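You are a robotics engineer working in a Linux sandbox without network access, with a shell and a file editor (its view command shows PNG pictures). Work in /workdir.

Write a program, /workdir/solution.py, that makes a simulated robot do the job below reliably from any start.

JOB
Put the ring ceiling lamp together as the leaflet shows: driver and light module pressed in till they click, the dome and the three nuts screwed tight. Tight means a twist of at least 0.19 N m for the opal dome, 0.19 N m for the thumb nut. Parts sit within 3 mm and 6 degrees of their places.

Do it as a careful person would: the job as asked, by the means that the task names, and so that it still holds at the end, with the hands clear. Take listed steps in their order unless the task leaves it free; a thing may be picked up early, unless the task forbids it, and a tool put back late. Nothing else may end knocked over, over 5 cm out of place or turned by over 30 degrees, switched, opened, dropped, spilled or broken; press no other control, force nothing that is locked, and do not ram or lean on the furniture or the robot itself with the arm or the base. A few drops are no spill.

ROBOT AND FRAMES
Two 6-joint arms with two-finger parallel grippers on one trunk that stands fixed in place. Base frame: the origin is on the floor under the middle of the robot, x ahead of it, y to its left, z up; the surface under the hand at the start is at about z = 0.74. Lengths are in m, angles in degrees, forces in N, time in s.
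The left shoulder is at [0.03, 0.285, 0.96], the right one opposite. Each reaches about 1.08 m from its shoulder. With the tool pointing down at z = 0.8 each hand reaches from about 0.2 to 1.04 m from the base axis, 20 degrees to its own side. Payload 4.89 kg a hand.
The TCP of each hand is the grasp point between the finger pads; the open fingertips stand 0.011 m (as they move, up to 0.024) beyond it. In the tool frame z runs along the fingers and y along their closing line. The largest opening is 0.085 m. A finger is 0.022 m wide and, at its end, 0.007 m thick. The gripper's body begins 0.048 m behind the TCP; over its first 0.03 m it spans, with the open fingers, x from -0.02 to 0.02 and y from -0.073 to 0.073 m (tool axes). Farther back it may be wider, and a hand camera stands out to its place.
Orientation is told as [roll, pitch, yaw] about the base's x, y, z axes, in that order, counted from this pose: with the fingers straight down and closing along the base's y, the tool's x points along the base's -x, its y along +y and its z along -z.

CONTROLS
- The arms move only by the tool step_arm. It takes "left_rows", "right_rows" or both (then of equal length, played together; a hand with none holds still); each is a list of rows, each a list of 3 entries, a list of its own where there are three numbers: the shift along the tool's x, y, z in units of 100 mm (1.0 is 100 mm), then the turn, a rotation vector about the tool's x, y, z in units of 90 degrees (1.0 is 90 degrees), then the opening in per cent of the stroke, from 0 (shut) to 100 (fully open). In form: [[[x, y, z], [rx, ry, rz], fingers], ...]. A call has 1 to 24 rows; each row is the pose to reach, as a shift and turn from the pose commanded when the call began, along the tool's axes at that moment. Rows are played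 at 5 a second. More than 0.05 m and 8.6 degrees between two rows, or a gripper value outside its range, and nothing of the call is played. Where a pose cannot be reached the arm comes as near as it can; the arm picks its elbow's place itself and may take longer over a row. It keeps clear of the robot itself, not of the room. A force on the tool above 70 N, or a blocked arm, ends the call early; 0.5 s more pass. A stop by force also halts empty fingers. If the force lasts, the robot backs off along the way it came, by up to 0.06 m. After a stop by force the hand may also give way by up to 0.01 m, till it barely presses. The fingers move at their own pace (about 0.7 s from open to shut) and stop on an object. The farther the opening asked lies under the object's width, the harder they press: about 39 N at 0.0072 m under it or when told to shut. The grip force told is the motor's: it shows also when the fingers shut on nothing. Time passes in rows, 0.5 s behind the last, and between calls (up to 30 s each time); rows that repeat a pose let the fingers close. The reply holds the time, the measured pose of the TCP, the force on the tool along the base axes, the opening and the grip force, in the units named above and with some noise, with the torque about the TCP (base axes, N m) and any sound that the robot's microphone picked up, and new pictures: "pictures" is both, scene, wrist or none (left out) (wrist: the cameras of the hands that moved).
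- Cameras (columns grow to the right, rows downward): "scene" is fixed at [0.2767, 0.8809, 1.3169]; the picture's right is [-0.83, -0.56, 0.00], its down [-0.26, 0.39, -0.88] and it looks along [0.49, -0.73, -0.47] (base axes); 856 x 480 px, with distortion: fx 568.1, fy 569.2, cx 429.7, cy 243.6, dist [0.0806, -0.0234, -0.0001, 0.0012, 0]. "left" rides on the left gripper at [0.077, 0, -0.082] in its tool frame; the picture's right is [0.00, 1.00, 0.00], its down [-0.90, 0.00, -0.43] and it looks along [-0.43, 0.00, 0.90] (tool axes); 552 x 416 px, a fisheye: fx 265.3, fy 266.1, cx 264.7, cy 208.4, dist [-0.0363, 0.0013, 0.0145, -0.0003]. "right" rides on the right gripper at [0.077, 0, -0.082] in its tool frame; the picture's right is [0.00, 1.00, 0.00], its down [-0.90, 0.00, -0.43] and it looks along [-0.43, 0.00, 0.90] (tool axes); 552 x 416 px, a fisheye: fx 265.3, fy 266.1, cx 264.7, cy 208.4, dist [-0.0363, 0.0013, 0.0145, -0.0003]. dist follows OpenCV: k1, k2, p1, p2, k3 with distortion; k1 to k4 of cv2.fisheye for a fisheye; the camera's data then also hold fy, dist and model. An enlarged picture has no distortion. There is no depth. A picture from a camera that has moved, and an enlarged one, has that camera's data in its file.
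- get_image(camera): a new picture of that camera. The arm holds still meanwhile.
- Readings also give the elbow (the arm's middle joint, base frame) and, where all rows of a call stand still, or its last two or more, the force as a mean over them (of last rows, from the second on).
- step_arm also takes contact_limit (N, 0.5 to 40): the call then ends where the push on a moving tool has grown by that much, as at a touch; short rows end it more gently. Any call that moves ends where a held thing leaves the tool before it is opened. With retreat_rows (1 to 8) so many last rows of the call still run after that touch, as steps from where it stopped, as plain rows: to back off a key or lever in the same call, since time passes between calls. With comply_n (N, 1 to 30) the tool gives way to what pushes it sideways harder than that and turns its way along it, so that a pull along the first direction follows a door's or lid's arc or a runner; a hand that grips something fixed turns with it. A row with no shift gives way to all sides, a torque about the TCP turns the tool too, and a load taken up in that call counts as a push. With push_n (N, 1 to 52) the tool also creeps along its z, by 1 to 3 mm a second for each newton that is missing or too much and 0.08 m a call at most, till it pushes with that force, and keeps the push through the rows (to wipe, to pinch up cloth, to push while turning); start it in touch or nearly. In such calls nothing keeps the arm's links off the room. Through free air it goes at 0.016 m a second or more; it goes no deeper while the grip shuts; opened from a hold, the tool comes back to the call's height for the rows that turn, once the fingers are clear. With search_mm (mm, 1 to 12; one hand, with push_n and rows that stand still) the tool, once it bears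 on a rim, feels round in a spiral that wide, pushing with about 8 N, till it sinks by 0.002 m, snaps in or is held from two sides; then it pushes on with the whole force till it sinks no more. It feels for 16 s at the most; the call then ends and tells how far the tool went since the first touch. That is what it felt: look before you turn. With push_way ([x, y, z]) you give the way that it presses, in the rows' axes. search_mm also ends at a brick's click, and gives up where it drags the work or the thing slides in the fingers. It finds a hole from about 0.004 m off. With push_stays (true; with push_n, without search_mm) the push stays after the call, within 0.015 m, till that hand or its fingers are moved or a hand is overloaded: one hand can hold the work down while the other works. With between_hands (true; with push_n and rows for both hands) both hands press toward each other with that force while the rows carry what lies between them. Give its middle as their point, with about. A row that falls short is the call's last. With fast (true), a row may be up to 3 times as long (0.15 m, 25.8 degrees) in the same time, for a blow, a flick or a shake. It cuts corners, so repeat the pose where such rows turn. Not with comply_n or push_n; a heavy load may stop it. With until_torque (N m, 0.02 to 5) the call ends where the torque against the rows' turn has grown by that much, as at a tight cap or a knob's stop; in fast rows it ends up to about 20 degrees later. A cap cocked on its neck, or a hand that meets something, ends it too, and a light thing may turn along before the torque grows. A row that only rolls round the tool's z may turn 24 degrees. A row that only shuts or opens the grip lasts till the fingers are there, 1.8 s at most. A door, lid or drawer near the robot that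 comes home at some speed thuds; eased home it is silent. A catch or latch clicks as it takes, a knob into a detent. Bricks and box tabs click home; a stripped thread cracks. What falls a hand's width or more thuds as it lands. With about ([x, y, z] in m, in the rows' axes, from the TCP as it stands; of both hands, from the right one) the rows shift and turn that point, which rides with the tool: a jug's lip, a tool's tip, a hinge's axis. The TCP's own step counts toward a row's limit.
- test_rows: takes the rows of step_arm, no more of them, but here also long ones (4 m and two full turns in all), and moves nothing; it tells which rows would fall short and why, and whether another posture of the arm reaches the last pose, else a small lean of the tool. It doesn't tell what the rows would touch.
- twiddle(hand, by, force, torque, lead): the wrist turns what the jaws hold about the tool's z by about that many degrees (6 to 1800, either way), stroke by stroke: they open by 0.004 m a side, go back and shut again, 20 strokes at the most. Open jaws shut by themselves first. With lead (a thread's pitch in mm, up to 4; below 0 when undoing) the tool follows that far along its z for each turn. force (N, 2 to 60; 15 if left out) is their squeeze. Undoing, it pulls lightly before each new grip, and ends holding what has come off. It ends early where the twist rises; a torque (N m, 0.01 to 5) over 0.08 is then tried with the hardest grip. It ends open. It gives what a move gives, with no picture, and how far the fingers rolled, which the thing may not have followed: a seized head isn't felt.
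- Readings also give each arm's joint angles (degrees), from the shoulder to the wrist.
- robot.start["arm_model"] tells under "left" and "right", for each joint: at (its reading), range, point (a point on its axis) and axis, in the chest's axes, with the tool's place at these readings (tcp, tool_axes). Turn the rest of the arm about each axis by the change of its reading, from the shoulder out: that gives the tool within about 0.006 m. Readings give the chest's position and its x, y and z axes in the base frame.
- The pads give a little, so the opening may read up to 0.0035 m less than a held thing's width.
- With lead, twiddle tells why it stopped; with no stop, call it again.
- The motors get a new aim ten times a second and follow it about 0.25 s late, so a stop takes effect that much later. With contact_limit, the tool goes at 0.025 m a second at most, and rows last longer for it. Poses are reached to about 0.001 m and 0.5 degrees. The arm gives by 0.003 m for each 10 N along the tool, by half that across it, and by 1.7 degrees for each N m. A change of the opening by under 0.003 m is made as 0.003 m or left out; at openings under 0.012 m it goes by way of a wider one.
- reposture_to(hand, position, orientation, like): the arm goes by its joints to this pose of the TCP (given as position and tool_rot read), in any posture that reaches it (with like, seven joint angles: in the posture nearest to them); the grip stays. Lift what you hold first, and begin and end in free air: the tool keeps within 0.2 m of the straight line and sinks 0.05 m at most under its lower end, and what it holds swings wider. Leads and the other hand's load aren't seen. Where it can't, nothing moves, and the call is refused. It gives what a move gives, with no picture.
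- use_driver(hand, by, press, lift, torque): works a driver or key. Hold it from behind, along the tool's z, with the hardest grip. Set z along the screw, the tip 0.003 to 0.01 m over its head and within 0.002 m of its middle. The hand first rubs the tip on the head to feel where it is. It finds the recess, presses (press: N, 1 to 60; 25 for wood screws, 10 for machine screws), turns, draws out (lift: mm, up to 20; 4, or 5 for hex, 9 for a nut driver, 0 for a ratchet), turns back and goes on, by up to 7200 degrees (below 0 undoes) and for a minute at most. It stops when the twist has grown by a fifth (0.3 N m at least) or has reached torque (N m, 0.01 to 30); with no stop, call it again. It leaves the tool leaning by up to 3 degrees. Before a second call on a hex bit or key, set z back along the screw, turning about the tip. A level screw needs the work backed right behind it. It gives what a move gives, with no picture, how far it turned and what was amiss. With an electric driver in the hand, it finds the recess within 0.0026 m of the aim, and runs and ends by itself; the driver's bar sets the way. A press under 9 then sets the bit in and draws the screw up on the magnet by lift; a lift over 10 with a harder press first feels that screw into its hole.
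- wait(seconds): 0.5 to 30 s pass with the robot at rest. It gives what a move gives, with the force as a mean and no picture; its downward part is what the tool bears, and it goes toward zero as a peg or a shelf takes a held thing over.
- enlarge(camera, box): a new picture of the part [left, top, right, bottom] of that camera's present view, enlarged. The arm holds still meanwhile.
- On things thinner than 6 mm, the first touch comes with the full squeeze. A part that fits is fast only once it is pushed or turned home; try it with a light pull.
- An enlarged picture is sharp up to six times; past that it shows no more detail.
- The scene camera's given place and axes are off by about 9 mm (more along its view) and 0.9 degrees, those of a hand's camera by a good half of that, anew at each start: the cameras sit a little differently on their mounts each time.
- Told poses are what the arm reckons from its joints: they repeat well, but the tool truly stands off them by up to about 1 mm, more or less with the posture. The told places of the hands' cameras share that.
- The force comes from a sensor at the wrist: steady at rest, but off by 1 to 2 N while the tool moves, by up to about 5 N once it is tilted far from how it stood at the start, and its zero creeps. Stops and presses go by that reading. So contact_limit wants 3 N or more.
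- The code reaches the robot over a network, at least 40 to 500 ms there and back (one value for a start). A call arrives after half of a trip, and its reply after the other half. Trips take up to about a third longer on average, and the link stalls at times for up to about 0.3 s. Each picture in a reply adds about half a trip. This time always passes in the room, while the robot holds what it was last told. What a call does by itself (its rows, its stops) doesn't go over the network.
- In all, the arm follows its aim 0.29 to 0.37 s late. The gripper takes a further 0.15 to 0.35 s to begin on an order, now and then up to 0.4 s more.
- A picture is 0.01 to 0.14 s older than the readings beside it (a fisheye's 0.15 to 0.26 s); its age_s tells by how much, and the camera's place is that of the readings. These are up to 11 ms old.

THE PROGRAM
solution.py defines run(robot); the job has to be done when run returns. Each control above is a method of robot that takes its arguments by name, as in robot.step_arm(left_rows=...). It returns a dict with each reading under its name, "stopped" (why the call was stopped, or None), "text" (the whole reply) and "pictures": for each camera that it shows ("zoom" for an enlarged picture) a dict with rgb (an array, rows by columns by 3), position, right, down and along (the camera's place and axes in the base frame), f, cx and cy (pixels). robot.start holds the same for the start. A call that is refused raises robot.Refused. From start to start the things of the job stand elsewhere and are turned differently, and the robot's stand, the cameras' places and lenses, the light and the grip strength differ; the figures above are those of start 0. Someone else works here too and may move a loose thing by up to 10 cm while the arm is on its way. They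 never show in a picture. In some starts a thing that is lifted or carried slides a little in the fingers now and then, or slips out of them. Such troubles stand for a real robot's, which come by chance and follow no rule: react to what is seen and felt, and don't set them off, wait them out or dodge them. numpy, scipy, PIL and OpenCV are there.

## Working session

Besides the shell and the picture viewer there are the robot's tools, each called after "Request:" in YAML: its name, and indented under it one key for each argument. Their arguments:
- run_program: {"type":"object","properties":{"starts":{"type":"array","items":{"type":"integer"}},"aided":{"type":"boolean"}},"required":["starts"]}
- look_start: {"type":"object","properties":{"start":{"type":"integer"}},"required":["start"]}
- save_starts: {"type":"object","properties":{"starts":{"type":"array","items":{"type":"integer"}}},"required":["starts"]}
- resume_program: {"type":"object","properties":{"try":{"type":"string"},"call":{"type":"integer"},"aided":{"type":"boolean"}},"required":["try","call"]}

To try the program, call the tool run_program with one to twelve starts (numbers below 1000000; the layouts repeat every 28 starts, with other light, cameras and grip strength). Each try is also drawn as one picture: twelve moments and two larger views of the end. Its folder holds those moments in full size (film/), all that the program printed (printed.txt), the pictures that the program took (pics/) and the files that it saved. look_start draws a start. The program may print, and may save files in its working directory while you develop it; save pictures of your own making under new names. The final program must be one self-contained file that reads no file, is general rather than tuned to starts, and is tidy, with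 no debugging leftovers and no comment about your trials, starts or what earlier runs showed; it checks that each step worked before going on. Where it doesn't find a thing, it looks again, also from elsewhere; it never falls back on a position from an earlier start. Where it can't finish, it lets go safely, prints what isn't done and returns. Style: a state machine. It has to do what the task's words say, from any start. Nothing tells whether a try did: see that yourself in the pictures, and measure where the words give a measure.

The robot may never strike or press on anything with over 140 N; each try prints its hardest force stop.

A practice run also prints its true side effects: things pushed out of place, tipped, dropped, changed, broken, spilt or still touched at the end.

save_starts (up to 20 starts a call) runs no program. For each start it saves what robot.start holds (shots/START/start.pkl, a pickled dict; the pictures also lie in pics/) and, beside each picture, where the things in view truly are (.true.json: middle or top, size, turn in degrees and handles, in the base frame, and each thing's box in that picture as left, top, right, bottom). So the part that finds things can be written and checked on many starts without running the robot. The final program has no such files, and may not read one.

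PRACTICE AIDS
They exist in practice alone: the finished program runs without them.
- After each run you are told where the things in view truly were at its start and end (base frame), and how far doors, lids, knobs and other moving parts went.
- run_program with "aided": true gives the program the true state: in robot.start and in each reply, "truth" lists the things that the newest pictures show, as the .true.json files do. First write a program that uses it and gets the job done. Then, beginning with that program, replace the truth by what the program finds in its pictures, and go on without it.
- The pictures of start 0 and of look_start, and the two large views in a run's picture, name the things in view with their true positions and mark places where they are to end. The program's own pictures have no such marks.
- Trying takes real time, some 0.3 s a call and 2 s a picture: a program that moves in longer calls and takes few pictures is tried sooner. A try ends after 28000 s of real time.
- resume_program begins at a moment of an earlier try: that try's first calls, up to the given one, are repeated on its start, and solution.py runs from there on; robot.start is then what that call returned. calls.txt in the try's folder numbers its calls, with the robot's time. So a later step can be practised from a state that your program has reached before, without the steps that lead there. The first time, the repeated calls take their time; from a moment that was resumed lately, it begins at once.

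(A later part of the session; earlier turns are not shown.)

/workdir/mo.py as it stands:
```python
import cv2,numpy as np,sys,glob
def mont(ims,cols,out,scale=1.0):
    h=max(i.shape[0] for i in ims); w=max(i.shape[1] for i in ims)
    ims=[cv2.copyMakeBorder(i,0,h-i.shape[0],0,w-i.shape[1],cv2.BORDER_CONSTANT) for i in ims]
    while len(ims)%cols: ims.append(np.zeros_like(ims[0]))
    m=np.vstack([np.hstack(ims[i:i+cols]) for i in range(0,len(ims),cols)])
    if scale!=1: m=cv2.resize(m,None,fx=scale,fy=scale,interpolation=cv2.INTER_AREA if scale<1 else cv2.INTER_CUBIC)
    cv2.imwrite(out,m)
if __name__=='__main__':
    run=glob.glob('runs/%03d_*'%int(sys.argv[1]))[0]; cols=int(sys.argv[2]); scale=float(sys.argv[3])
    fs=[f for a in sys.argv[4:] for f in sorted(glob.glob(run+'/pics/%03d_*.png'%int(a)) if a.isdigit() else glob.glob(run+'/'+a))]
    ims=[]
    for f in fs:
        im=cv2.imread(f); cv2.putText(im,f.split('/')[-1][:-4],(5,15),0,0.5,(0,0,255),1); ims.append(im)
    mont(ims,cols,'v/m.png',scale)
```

```bash
cd /workdir; cat runs/006*/printed.txt | cut -c1-330
```

```text
cal [-1.68826182  4.5515147  -0.80771812] [ 0.03788337 -0.23996883  0.09543945]
1 cal canopy ([676.86, 141.27, 740.63] | lean [-0.12, -0.0] yaw -86.28) share 0.89 n 991 sd [0.03, 0.03, 0.06, 0.01, 0.01, 0.04]
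2 cal canopy ([676.86, 141.27, 740.63] | lean [-0.12, -0.0] yaw -86.28) share 0.89 n 991 sd [0.03, 0.03, 0.06, 0.01, 0.01, 0.04]
3 cal canopy ([676.86, 141.27, 740.63] | lean [-0.12, -0.0] yaw -86.28) share 0.89 n 991 sd [0.03, 0.03, 0.06, 0.01, 0.01, 0.04]
4 table driver ([498.72, 287.43, 740.91] | lean [-0.0, 0.0] yaw 138.63) share 1.00 n 90 sd [0.06, 0.07, 0.15, 0.05, 0.05, 0.13]
at t=31 ([499.2, 286.8, 766.6] | lean [0.16, -0.27] yaw 48.70) F [-0.1, 0.1, 0.3] T [-0.04, -0.01, 0.01] w 85.1 g 0.1 
shut t=33 ([499.2, 286.8, 767.0] | lean [0.01, -0.14] yaw 48.40) F [0.1, -0.1, 0.0] T [0.02, 0.0, 0.01] w 65.9 g 42.8 
lifted t=36 ([498.9, 286.8, 806.5] | lean [0.01, -0.14] yaw 48.40) F [-0.3, -0.1, -1.0] T [-0.01, -0.03, -0.01] w 65.9 g 42.5 
5 hand driver ([498.91, 287.05, 780.34] | lean [-0.51, 0.64] yaw 138.33) share 1.00 n 67 sd [0.22, 0.13, 0.19, 0.53, 0.92, 0.37]
   held change [-0.06 -0.6   0.07] [-0.18  0.77  0.37]
6 hand driver ([677.38, 140.49, 775.75] | lean [-0.19, -0.6] yaw 93.80) share 1.00 n 66 sd [0.27, 0.14, 0.23, 0.54, 1.1, 0.39]
   held change [-0.36 -0.3   0.31] [ 0.08 -0.52 -0.03]
  low 3: left 3.1 t=46 ([676.0, 141.7, 775.2] | lean [-0.28, -0.32] yaw 3.90) F [0.4, 0.4, -0.6] T [-0.05, 0.02, 0.01] w 65.9 g 41.9 
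  low -2: left 2.1 t=49 ([676.1, 141.8, 774.2] | lean [-0.29, -0.22] yaw 3.90) F [0.1, -0.1, 0.5] T [0.04, 0.01, 0.02] w 65.9 g 42.3 
push 10 left 1.9 t=52 ([676.6, 141.3, 774.0] | lean [-0.28, -0.32] yaw 3.90) F [-1.8, 1.2, 8.9] T [0.03, 0.08, 0.02] w 65.9 g 42.4 
push 20 left 1.0 t=54 ([676.2, 141.9, 773.1] | lean [-0.18, -0.31] yaw 3.90) F [-5.5, 1.8, 19.9] T [0.16, 0.2, 0.09] w 65.9 g 42.7 heard: snap
push 30 left 1.0 t=56 ([676.2, 141.8, 773.1] | lean [-0.07, -0.41] yaw 3.90) F [-10.7, 5.0, 29.2] T [0.15, 0.22, 0.09] w 65.9 g 42.8 
9 lamp canopy ([676.63, 141.68, 740.67] | lean [-0.12, 0.0] yaw -86.30) share 0.90 n 304 sd [0.05, 0.06, 0.08, 0.02, 0.02, 0.06]
9 lamp driver ([676.51, 141.51, 745.93] | lean [-0.53, 0.05] yaw -86.34) share 1.00 n 90 sd [0.14, 0.18, 0.64, 0.74, 0.73, 0.27]
10 table cover plate ([847.07, 340.85, 740.48] | lean [-0.01, 0.0] yaw -93.65) share 0.93 n 200 sd [0.06, 0.05, 0.12, 0.05, 0.05, 0.12]
at t=77 ([847.0, 341.4, 766.7] | lean [0.17, -0.41] yaw -3.80) F [0.2, 0.1, 0.1] T [-0.01, 0.04, 0.01] w 68.0 g 0.1 
shut t=79 ([846.6, 341.0, 766.7] | lean [0.28, -0.32] yaw -3.90) F [-1.4, 0.5, 0.4] T [0.16, -0.05, 0.08] w 48.8 g 42.9 
lifted t=82 ([846.5, 341.1, 806.8] | lean [0.28, -0.32] yaw -3.80) F [0.1, 0.0, -2.9] T [-0.01, 0.0, 0.02] w 48.8 g 42.6 
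11 hand cover plate ([847.34, 341.04, 780.54] | lean [-0.2, 0.13] yaw -93.71) share 0.92 n 155 sd [0.08, 0.09, 0.13, 0.18, 0.21, 0.15]
   held change [-0.37  0.15  0.04] [0.12 0.11 0.17]
12 hand cover plate ([676.03, 141.47, 863.22] | lean [-0.34, 0.06] yaw -86.46) share 0.94 n 155 sd [0.08, 0.09, 0.12, 0.18, 0.2, 0.16]
   held change [-0.01 -0.02  0.02] [ 0.01 -0.08  0.03]
  low 78: left 78.3 t=95 ([675.7, 141.4, 872.5] | lean [0.11, -0.19] yaw 3.50) F [0.0, 0.0, -2.5] T [0.0, -0.01, 0.03] w 48.8 g 42.9 
  low 50: left 49.7 t=98 ([676.1, 141.5, 843.9] | lean [0.43, -0.37] yaw 3.90) F [0.1, 0.0, -1.8] T [-0.01, 0.01, 0.01] w 48.8 g 42.6 
  low 20: left 20.1 t=102 ([675.6, 141.7, 814.3] | lean [0.43, -0.37] yaw 3.90) F [-0.1, -0.6, -2.0] T [0.09, -0.01, 0.02] w 48.8 g 42.6 
  low 4: left 4.2 t=105 ([675.9, 141.7, 798.4] | lean [0.42, -0.38] yaw 3.40) F [0.2, -0.1, -2.0] T [0.02, 0.0, 0.01] w 48.8 g 42.1 
  low -2: left 1.1 t=108 ([676.2, 141.7, 795.3] | lean [0.1, 0.01] yaw 3.40) F [0.1, 0.4, -2.1] T [-0.04, 0.01, 0.0] w 48.8 g 42.6 
16 lamp cover plate ([676.89, 141.49, 768.43] | lean [-0.16, 0.02] yaw -87.65) share 0.76 n 201 sd [0.07, 0.07, 0.17, 0.16, 0.17, 0.29]
16 lamp studs ([676.74, 141.44, 740.65] | lean [-0.12, 0.0] yaw -86.29) share 0.87 n 118 sd [0.07, 0.1, 0.09, 0.02, 0.02, 0.07]
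17 table light module ([843.25, 182.38, 740.47] | lean [-0.0, -0.0] yaw -5.35) share 1.00 n 116 sd [0.08, 0.04, 0.16, 0.05, 0.05, 2.11]
at t=126 ([843.9, 182.7, 778.3] | lean [-0.3, 0.3] yaw 0.20) F [-0.3, -0.2, -0.8] T [0.04, -0.04, 0.01] w 58.3 g 0.0 
shut t=129 ([843.8, 182.8, 778.2] | lean [-0.3, 0.3] yaw 0.20) F [0.0, 0.1, -0.7] T [0.01, 0.01, 0.01] w 39.5 g 42.2 
lifted t=133 ([843.8, 182.8, 818.0] | lean [-0.3, 0.3] yaw 0.20) F [0.1, 0.1, -0.9] T [-0.01, 0.02, 0.0] w 39.5 g 42.1 
18 hand light module ([843.56, 182.87, 780.33] | lean [0.02, -0.5] yaw -5.44) share 0.88 n 100 sd [0.19, 0.1, 0.2, 0.29, 0.27, 1.42]
   held change [-0.31  0.53 -0.06] [-0.08 -0.49  0.12]
19 hand light module ([676.35, 141.38, 806.13] | lean [-0.08, 0.22] yaw -2.35) share 1.00 n 100 sd [0.14, 0.09, 0.17, 0.27, 0.24, 1.38]
   held change [-0.12 -0.    0.1 ] [ 0.01 -0.07 -0.14]
  low 8: left 10.1 t=146 ([677.6, 142.5, 819.7] | lean [-1.04, 0.74] yaw 3.21) F [-0.5, -0.3, 3.4] T [0.04, 0.12, 0.01] w 39.5 g 42.9 
  low -2: left 6.6 t=148 ([677.8, 142.1, 816.2] | lean [-0.94, 0.75] yaw 3.21) F [-0.5, 0.4, -0.1] T [-0.04, -0.02, 0.04] w 39.5 g 42.5 
push 10 left 5.6 t=151 ([678.0, 141.9, 815.2] | lean [-0.94, 0.65] yaw 3.21) F [-0.4, 3.0, 8.6] T [-0.07, 0.04, 0.04] w 39.5 g 42.3 
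push 20 left 0.7 t=153 ([677.8, 141.7, 810.3] | lean [-0.73, 0.46] yaw 3.20) F [-2.4, 3.7, 19.4] T [0.13, 0.14, 0.03] w 39.5 g 42.9 heard: snap
push 30 left 0.6 t=156 ([677.9, 141.7, 810.2] | lean [-0.63, 0.47] yaw 3.20) F [-5.0, 4.5, 28.1] T [0.19, 0.17, 0.04] w 39.5 g 42.9 
22 table dome ([833.42, -22.58, 740.56] | lean [-0.0, -0.0] yaw -125.08) share 1.00 n 90 sd [0.07, 0.05, 0.14, 0.05, 0.05, 1.54]
at t=173 ([833.6, -22.7, 773.2] | lean [0.1, -0.4] yaw 0.00) F [0.1, 0.4, 0.1] T [-0.05, 0.03, 0.01] w 76.0 g 0.0 
shut t=176 ([833.6, -22.7, 773.5] | lean [0.1, -0.4] yaw 0.00) F [0.5, 0.4, 0.3] T [-0.06, 0.08, 0.02] w 57.6 g 42.7 
lifted t=180 ([833.6, -23.0, 813.5] | lean [0.1, -0.4] yaw 0.00) F [0.3, 0.3, -0.9] T [-0.03, 0.05, 0.0] w 57.6 g 42.6 
23 hand dome ([833.6, -22.88, 780.98] | lean [-0.16, -0.43] yaw -124.85) share 0.97 n 69 sd [0.15, 0.09, 0.13, 0.4, 0.73, 1.27]
   held change [-0.17  0.03 -0.42] [ 0.12 -0.4  -0.14]
24 hand dome ([676.43, 140.75, 806.32] | lean [-0.11, -0.08] yaw -107.50) share 1.00 n 69 sd [0.15, 0.09, 0.13, 0.41, 0.73, 1.27]
   held change [0.04 0.01 0.16] [ 0.   -0.14 -0.05]
  low 16: left 16.0 t=191 ([676.3, 141.4, 820.5] | lean [0.07, 0.13] yaw 17.30) F [0.2, -0.1, -0.4] T [0.02, 0.03, 0.0] w 57.6 g 42.7 
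  low -2: left 6.7 t=195 ([677.0, 141.2, 811.2] | lean [0.07, 0.13] yaw 17.30) F [0.8, 0.8, 0.5] T [-0.09, -0.03, 0.01] w 57.6 g 42.4 
STATE ([0.6766264235511017, 0.14167710283560517, 0.7406688371059721], -86.29865731333764, [0.6773166158371611, 0.14148407747063393, 0.8045135688229537], [0.07323960142504533, -0.0016882618248569312, -0.0846885120772212], [-19.806585533849614, -20.1435313407109, 88.52835498070046])
```

```bash
cd /workdir
python3 mo.py 6 4 0.6 'd06*' 'd07*' 'd12*' 'd13*' 'd14*' 'd16*' 'd19*' 'd21*' 'd24*' 'd25*'; tail -3 runs/006*/calls.txt
```

```text
136 193.8 s step_arm
137 194.9 s wait
138 195.0 s enlarge
```

View /workdir/v/m.png

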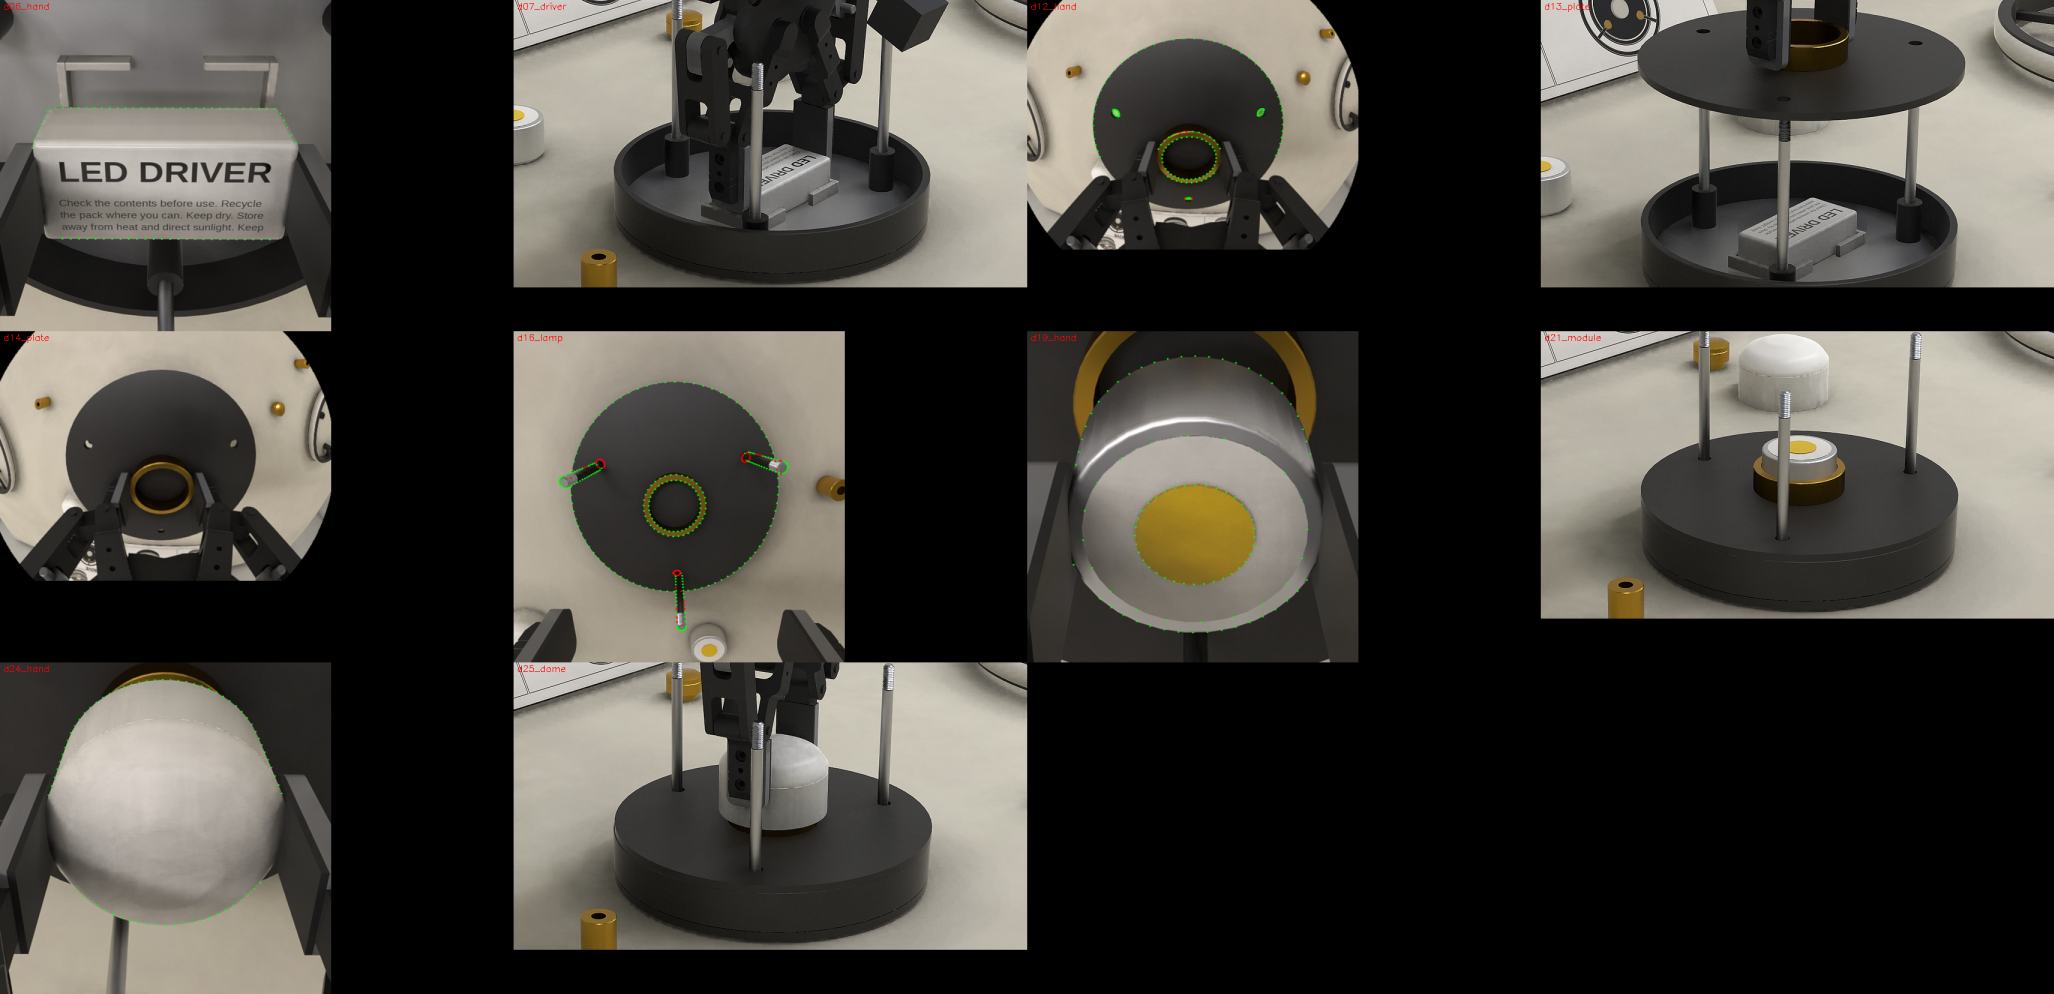

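```bash
cd /workdir && ls -la . src dev && cat build.sh && wc -l src/*.py dev/*.py
```

```text
.:
total 156
drwxr-xr-x  9 agent agent  4096 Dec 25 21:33 .
drwxr-xr-x 22 root  root   4096 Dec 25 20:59 ..
-rw-r--r--  1 agent agent  1444 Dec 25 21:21 G0.pkl
-rw-r--r--  1 agent agent  1444 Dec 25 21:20 G0_cam.pkl
-rw-r--r--  1 agent agent  7191 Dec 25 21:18 ba0.py
-rw-r--r--  1 agent agent  3792 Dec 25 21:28 ba1.py
-rwxr-xr-x  1 agent agent   100 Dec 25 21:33 build.sh
drwxr-xr-x  2 agent agent  4096 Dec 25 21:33 dev
-rw-r--r--  1 agent agent  1304 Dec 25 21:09 e1.py
-rw-r--r--  1 agent agent  2936 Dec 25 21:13 e2.py
-rw-r--r--  1 agent agent  2316 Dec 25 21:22 e3.py
-rw-r--r--  1 agent agent   977 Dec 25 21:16 edge0.py
-rw-r--r--  1 agent agent  2404 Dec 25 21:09 kin.py
-rw-r--r--  1 agent agent   671 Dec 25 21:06 lay.py
-rw-r--r--  1 agent agent  1537 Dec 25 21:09 lib0.py
-rw-r--r--  1 agent agent   930 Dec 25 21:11 mo.py
-rw-r--r--  1 agent agent   734 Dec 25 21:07 mont.py
drwxr-xr-x  2 agent agent  4096 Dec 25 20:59 pics
drwxr-xr-x  7 agent agent  4096 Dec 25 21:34 runs
drwxr-xr-x 16 agent agent  4096 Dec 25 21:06 shots
-rw-r--r--  1 agent agent 41571 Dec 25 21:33 solution.py
drwxr-xr-x  2 agent agent  4096 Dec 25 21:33 src
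drwxr-xr-x  3 agent agent  4096 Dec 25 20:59 start0
-rw-r--r--  1 agent agent   615 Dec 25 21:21 t.py
-rw-r--r--  1 agent agent   491 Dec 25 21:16 t2.py
drwxr-xr-x  2 agent agent  4096 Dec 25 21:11 v
-rw-r--r--  1 agent agent  1813 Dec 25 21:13 vis0.py

dev:
total 20
drwxr-xr-x 2 agent agent 4096 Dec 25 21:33 .
drwxr-xr-x 9 agent agent 4096 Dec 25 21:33 ..
-rw-r--r-- 1 agent agent 1701 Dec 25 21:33 common.py
-rw-r--r-- 1 agent agent 5978 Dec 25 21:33 e4.py

src:
total 48
drwxr-xr-x 2 agent agent  4096 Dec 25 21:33 .
drwxr-xr-x 9 agent agent  4096 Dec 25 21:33 ..
-rw-r--r-- 1 agent agent  2912 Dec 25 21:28 a_head.py
-rw-r--r-- 1 agent agent 10810 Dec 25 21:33 b_shapes.py
-rw-r--r-- 1 agent agent 14115 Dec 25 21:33 c_view.py
-rw-r--r-- 1 agent agent  6055 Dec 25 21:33 e_hand.py
#!/bin/bash
# build.sh [dev tails...]
cat src/*.py "$@" > solution.py; python3 -c "import solution"
   97 src/a_head.py
  233 src/b_shapes.py
  252 src/c_view.py
  134 src/e_hand.py
   25 dev/common.py
   89 dev/e4.py
  830 total
```

```bash
cd /workdir && cat src/a_head.py src/b_shapes.py
```

```text
"""Assemble the ring ceiling lamp as its leaflet shows.

The left hand builds the lamp; the right hand brings parts that lie beyond the left one's reach.
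Every part is found with the hand cameras, by laying a model of its edges over the picture.
Lengths are in metres and angles in degrees, unless a name says otherwise.
"""
import itertools

import cv2
import numpy as np
from scipy import ndimage
from scipy.spatial.transform import Rotation

UP = np.array([0.0, 0.0, 1.0])
DOWN = np.diag([-1.0, 1.0, -1.0])               # the tool's axes with the fingers straight down
CAMERA_AT = np.array([0.077, 0.0, -0.082])      # a hand's camera in its tool frame
CAMERA_AXES = Rotation.from_euler("y", -25.5, degrees=True).as_matrix() @ np.array(
    [[0.0, -1.0, 0.0], [1.0, 0.0, 0.0], [0.0, 0.0, 1.0]])


# ---------------------------------------------------------------------------------------------
# Poses
# ---------------------------------------------------------------------------------------------

def turn(vector):
    """The rotation matrix of a rotation vector in degrees."""
    return Rotation.from_rotvec(np.array(vector, float), degrees=True).as_matrix()


def turn_of(matrix):
    return Rotation.from_matrix(matrix).as_rotvec(degrees=True)


def spin(angle):
    return turn([0.0, 0.0, angle])


def heading(angle):
    return np.array([np.cos(np.radians(angle)), np.sin(np.radians(angle)), 0.0])


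def bearing(vector):
    return float(np.degrees(np.arctan2(vector[1], vector[0])))


def wrap(angle, period=360.0):
    return (angle + period / 2) % period - period / 2


def unit(vectors):
    return vectors / (np.linalg.norm(vectors, axis=-1, keepdims=True) + 1e-12)


def apart(a, b):
    """The level distance between two points."""
    return float(np.hypot(a[0] - b[0], a[1] - b[1]))


def lean_of(axis):
    """The smallest rotation vector that takes the vertical to this axis."""
    across = np.cross(UP, axis)
    return unit(across) * np.degrees(np.arctan2(np.linalg.norm(across), axis[2]))


class Pose:
    """A place and a turn; `a @ b` chains two of them."""

    def __init__(self, p=(0.0, 0.0, 0.0), R=None):
        self.p = np.array(p, float)
        self.R = np.eye(3) if R is None else R

    def __matmul__(self, other):
        return Pose(self.R @ other.p + self.p, self.R @ other.R)

    def inverse(self):
        return Pose(-self.p @ self.R, self.R.T)

    def out(self, points):
        return np.asarray(points) @ self.R.T + self.p

    def into(self, points):
        return (np.asarray(points) - self.p) @ self.R

    def shifted(self, by):
        return Pose(self.p + by, self.R)

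    def at_height(self, z):
        return Pose([self.p[0], self.p[1], z], self.R)

    @property
    def tilt(self):
        return float(np.linalg.norm(lean_of(self.R[:, 2])))

    @property
    def yaw(self):
        return bearing((turn(-lean_of(self.R[:, 2])) @ self.R)[:, 0])


# ---------------------------------------------------------------------------------------------
# The parts' shapes. Each has its origin in the middle of its foot.
# ---------------------------------------------------------------------------------------------

GREY, BRASS, ANY = 0, 1, 2      # what changes at an edge: brightness, yellowness or either
NEAR, FAR, ALL = 1, -1, 0       # the half of a circle that makes an edge, seen from the camera

STUD_CIRCLE, STUD_RADIUS, STUD_TOP = 0.0662, 0.003, 0.112
STUD_ANGLES = (90.0, 210.0, 330.0)
STUDS = [STUD_CIRCLE * heading(angle) for angle in STUD_ANGLES]
MIDDLE = np.zeros(3)


def edge_rows(points, tangents, outward, channel, sign, keyed):
    """Edge points as rows: point, tangent, outward direction, channel, sign, keyed.

    The sign tells whether the channel rises (1) or falls (-1) outward, or either (0).
    Keyed edges are those that tell how the part is turned about its axis.
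    """
    count = len(points)
    return np.c_[points, np.broadcast_to(tangents, (count, 3)), np.broadcast_to(outward, (count, 3)),
                 np.tile([channel, sign, keyed], (count, 1))]


def circle(eye, centre, radius, z, count, half, channel, sign):
    angles = (np.arange(count) + 0.5) * 2 * np.pi / count
    outward = np.c_[np.cos(angles), np.sin(angles), np.zeros(count)]
    points = centre + radius * outward + z * UP
    rows = edge_rows(points, np.cross(UP, outward), outward, channel, sign, centre.any())
    return rows if half == ALL else rows[half * np.sum(unit(eye - points) * outward, 1) > 0.03]


def flanks(eye, centre, radius, low, high, count, channel, sign):
    """The two sides of an upright cylinder."""
    spread = np.degrees(np.arccos(min(radius / max(apart(eye, centre), 1e-6), 1.0)))
    rows = []
    for side in (1, -1):
        outward = heading(bearing(eye - centre) + side * spread)
        points = centre + radius * outward + np.linspace(low, high, count)[:, None] * UP
        rows.append(edge_rows(points, UP, outward, channel, sign, centre.any()))
    return np.vstack(rows)[:2 * count * (apart(eye, centre) > 0.2 * (eye[2] - high) + radius)]


def line(start, end, outward, count, channel, sign):
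    return edge_rows(np.linspace(start, end, count), unit(np.subtract(end, start)), outward, channel, sign, True)


def outline(eye, cloud, count, channel, sign):
    """The outline of the convex body that a cloud of points spans."""
    middle = cloud.mean(0)
    seen = (cloud - eye) @ turn(lean_of(unit(middle - eye)))
    flat = (seen[:, :2] / seen[:, 2:]).astype(np.float32)
    order = cv2.convexHull(flat, returnPoints=False)[:, 0]
    order = np.r_[order, order[0]]
    run = np.r_[0, np.cumsum(np.linalg.norm(np.diff(flat[order], axis=0), axis=1))]
    stops = (np.arange(count) + 0.5) * run[-1] / count
    k = np.searchsorted(run, stops) - 1
    chords = cloud[order[k + 1]] - cloud[order[k]]
    points = cloud[order[k]] + chords * ((stops - run[k]) / (run[k + 1] - run[k]))[:, None]
    return edge_rows(points, unit(chords), unit(points - middle), channel, sign, False)


def lathe(profile, sides=48):
    angles = np.arange(sides) * 2 * np.pi / sides
    return np.vstack([np.c_[r * np.cos(angles), r * np.sin(angles), np.full(sides, z)] for r, z in profile])


def cap(radius, low, high, power):
    """The profile of a rounded top."""
    return [(radius * np.cos(t) ** power, low + (high - low) * np.sin(t) ** power)
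            for t in np.linspace(0.0, 1.5, 10)]


class Shape:
    """What the eye and the hand need to know of a part.

    tubes: upright tubes that enclose it; blinds: those that can hide its own edges;
    width: where it is gripped; tips: how high above its foot the fingertips go then;
    period: the turn about its axis that makes no difference, 0 if none does.
    """
    name, radius, height, width, tips, period = "", 0.0, 0.0, 0.0, 0.0, 0.0
    blinds = ()

    @property
    def tubes(self):
        return [(MIDDLE, -1.0, self.radius, 0.0, self.height)]


class Canopy(Shape):
    name, radius, height, period = "canopy", 0.0852, 0.027, 360.0
    inner, floor, boss = 0.0811, 0.005, 0.0069
    blinds = [(MIDDLE, inner, radius, 0.0, height)] + [(stud, -1.0, 0.0069, 0.0, 0.0273) for stud in STUDS] + [
        (stud, -1.0, STUD_RADIUS, 0.0, STUD_TOP - 0.002) for stud in STUDS]
    tubes = blinds

    def edges(self, eye):
        rows = [circle(eye, MIDDLE, self.radius, self.height, 70, FAR, GREY, 1),
                circle(eye, MIDDLE, self.radius, 0.0, 70, NEAR, GREY, 1),
                circle(eye, MIDDLE, self.inner, self.height, 70, NEAR, GREY, -1),
                circle(eye, MIDDLE, self.inner, self.floor, 70, FAR, GREY, -1)]
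        for stud in STUDS:
            rows += [flanks(eye, stud, self.boss, 0.008, 0.024, 4, GREY, 1),
                     circle(eye, stud, self.boss, self.floor, 12, NEAR, GREY, 1),
                     circle(eye, stud, self.boss, 0.0273, 12, FAR, GREY, 1)]
        for x, (wall, sign) in itertools.product((1, -1), ((0.0, 1), (0.0028, -1))):
            end, side = x * (0.0337 + wall), 0.0166 + wall
            rows.append(line((end, -0.012, 0.0116), (end, 0.012, 0.0116), (x, 0, 0), 5, GREY, sign))
            rows += [line((x * 0.018, y * side, 0.0116), (x * 0.03, y * side, 0.0116), (0, y, 0), 3, GREY, sign)
                     for y in (1, -1)]
        return np.vstack(rows + [Studs(0.04).edges(eye)])


class Studs(Shape):
    """The canopy's studs, from the height at which they are bare."""
    name, period = "studs", 120.0
    tip = lathe([(STUD_RADIUS, STUD_TOP - 0.004), (STUD_RADIUS, STUD_TOP - 0.0016), (0.0018, STUD_TOP)], 24)

    def __init__(self, bare, studs=STUDS):
        self.bare, self.studs = bare, studs

    def edges(self, eye):
        rows = []
        for stud in self.studs:
            tip = outline(eye, self.tip + stud, 20, ANY, 0)
            count = int(6 + 120 * (STUD_TOP - self.bare))
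            rows += [flanks(eye, stud, STUD_RADIUS, self.bare + 0.001, STUD_TOP - 0.002, count, ANY, 0),
                     tip[tip[:, 2] > STUD_TOP - 0.0017]]
        rows = np.vstack(rows)
        rows[:, -1] = 1
        return rows


class Driver(Shape):
    name, radius, height, width, tips, period = "driver", 0.036, 0.0202, 0.066, 0.009, 180.0
    cloud = np.vstack([0.002 * lathe([(np.cos(t), np.sin(t)) for t in np.linspace(-1.5, 1.5, 5)], 12) + corner
                       for corner in itertools.product((-0.031, 0.031), (-0.014, 0.014), (0.002, 0.0182))])
    tubes = [(np.array([x, 0.0, 0.0]), -1.0, 0.02, 0.0, 0.0202) for x in (-0.019, 0.0, 0.019)]

    def edges(self, eye):
        rows = outline(eye, self.cloud, 90, ANY, 0)
        rows[:, -1] = 1
        return rows


class Plate(Shape):
    name, radius, height, width, tips, period = "cover plate", 0.0852, 0.0165, 0.0492, 0.0055, 120.0
    thickness, bore = 0.0034, 0.0204
    blinds = [(MIDDLE, bore, width / 2, thickness, height)]
    tubes = blinds + [(MIDDLE, -1.0, radius, 0.0, thickness)]

    def edges(self, eye):
        return np.vstack([circle(eye, MIDDLE, self.radius, self.thickness, 80, FAR, GREY, 1),
                          circle(eye, MIDDLE, self.radius, 0.0, 80, NEAR, GREY, 1),
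                          circle(eye, MIDDLE, self.width / 2, self.height, 36, ALL, BRASS, -1),
                          circle(eye, MIDDLE, self.bore, self.height, 36, ALL, BRASS, 1)]
                         + [circle(eye, hole, 0.0036, self.thickness, 20, NEAR, GREY, -1) for hole in STUDS]
                         + [circle(eye, hole, 0.0036, 0.0, 14, FAR, GREY, -1) for hole in STUDS])


class Module(Shape):
    name, radius, height, width, tips = "light module", 0.02, 0.0234, 0.04, 0.015
    cloud = lathe([(0.0195, 0.0), (0.02, 0.0005), (0.02, 0.022), (0.019, 0.023)])

    def edges(self, eye):
        rows = [outline(eye, self.cloud, 60, ANY, 0)]
        if eye[2] > self.height:
            rows += [circle(eye, MIDDLE, 0.00905, self.height, 36, ALL, BRASS, -1),
                     circle(eye, MIDDLE, 0.01705, 0.023, 20, ALL, GREY, 0)]
        return np.vstack(rows)


class Dome(Shape):
    name, radius, height, width, tips = "dome", 0.0292, 0.04, 0.058, 0.014
    cloud = lathe([(0.0293, 0.0), (0.0292, 0.026), (0.0286, 0.0276), (0.0267, 0.0302), (0.0237, 0.0333),
                   (0.0197, 0.0362), (0.012, 0.0388), (0.002, 0.04)])

    def edges(self, eye):
        return outline(eye, self.cloud, 90, ANY, 0)


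class Ring(Shape):
    height, width, tips, period = 0.0273, 0.011, 0.008, 120.0
    boss, boss_top, foot = 0.0077, 0.0218, 0.004

    def __init__(self, name, radius):
        self.name, self.radius = name, radius
        self.inner, self.outer = radius - 0.0108, radius - 0.0018
        self.blinds = [(MIDDLE, self.inner, self.outer, self.foot, self.height)] + [
            (stud, 0.0036, self.boss, 0.0, self.boss_top) for stud in STUDS]

    @property
    def tubes(self):
        spokes = [(r * heading(angle), -1.0, 0.004, 0.011, 0.02) for angle in STUD_ANGLES
                  for r in np.arange(0.076, self.inner, 0.007)]
        return [(MIDDLE, self.inner, self.radius, self.foot, self.height)] + self.blinds[1:] + spokes

    def edges(self, eye):
        rows = [circle(eye, MIDDLE, self.outer, self.height, 110, FAR, GREY, 1),
                circle(eye, MIDDLE, self.outer, self.height - 0.0016, 110, NEAR, GREY, 1),
                circle(eye, MIDDLE, self.inner, self.height, 110, NEAR, GREY, -1)]
        for stud in STUDS:
            rows += [flanks(eye, stud, self.boss, 0.003, 0.019, 5, GREY, 1),
                     circle(eye, stud, self.boss, 0.0, 18, NEAR, GREY, 1),
                     circle(eye, stud, self.boss, self.boss_top, 18, FAR, GREY, 1),
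                     circle(eye, stud, 0.0036, self.boss_top, 12, ALL, GREY, 1)]
        return np.vstack(rows)


class Sleeve(Shape):
    name, radius, height, width, tips = "sleeve", 0.009, 0.026, 0.018, 0.008
    cloud = lathe([(0.0086, 0.0), (0.00895, 0.0004), (0.00895, 0.0256), (0.0086, 0.026)], 32)

    def edges(self, eye):
        rows = [outline(eye, self.cloud, 60, BRASS, -1)]
        if not 0 < eye[2] < self.height:
            rows.append(circle(eye, MIDDLE, 0.00365, self.height * (eye[2] > 0), 20, ALL, GREY, 1))
        return np.vstack(rows)


class Nut(Shape):
    name, radius, height, width, tips, period = "nut", 0.0125, 0.018, 0.0243, 0.005, 30.0
    cloud = lathe([(0.009, 0.0), (0.01255, 0.0046), (0.01255, 0.0148), (0.008, 0.017), (0.001, 0.018)], 12)

    def edges(self, eye):
        rows = outline(eye, self.cloud, 72, BRASS, -1)
        rows[:, -1] = 1
        return rows


CANOPY, DRIVER, PLATE, MODULE, DOME, SLEEVE, NUT = Canopy(), Driver(), Plate(), Module(), Dome(), Sleeve(), Nut()
SMALL_RING, LARGE_RING = Ring("small ring", 0.1), Ring("large ring", 0.13)
```

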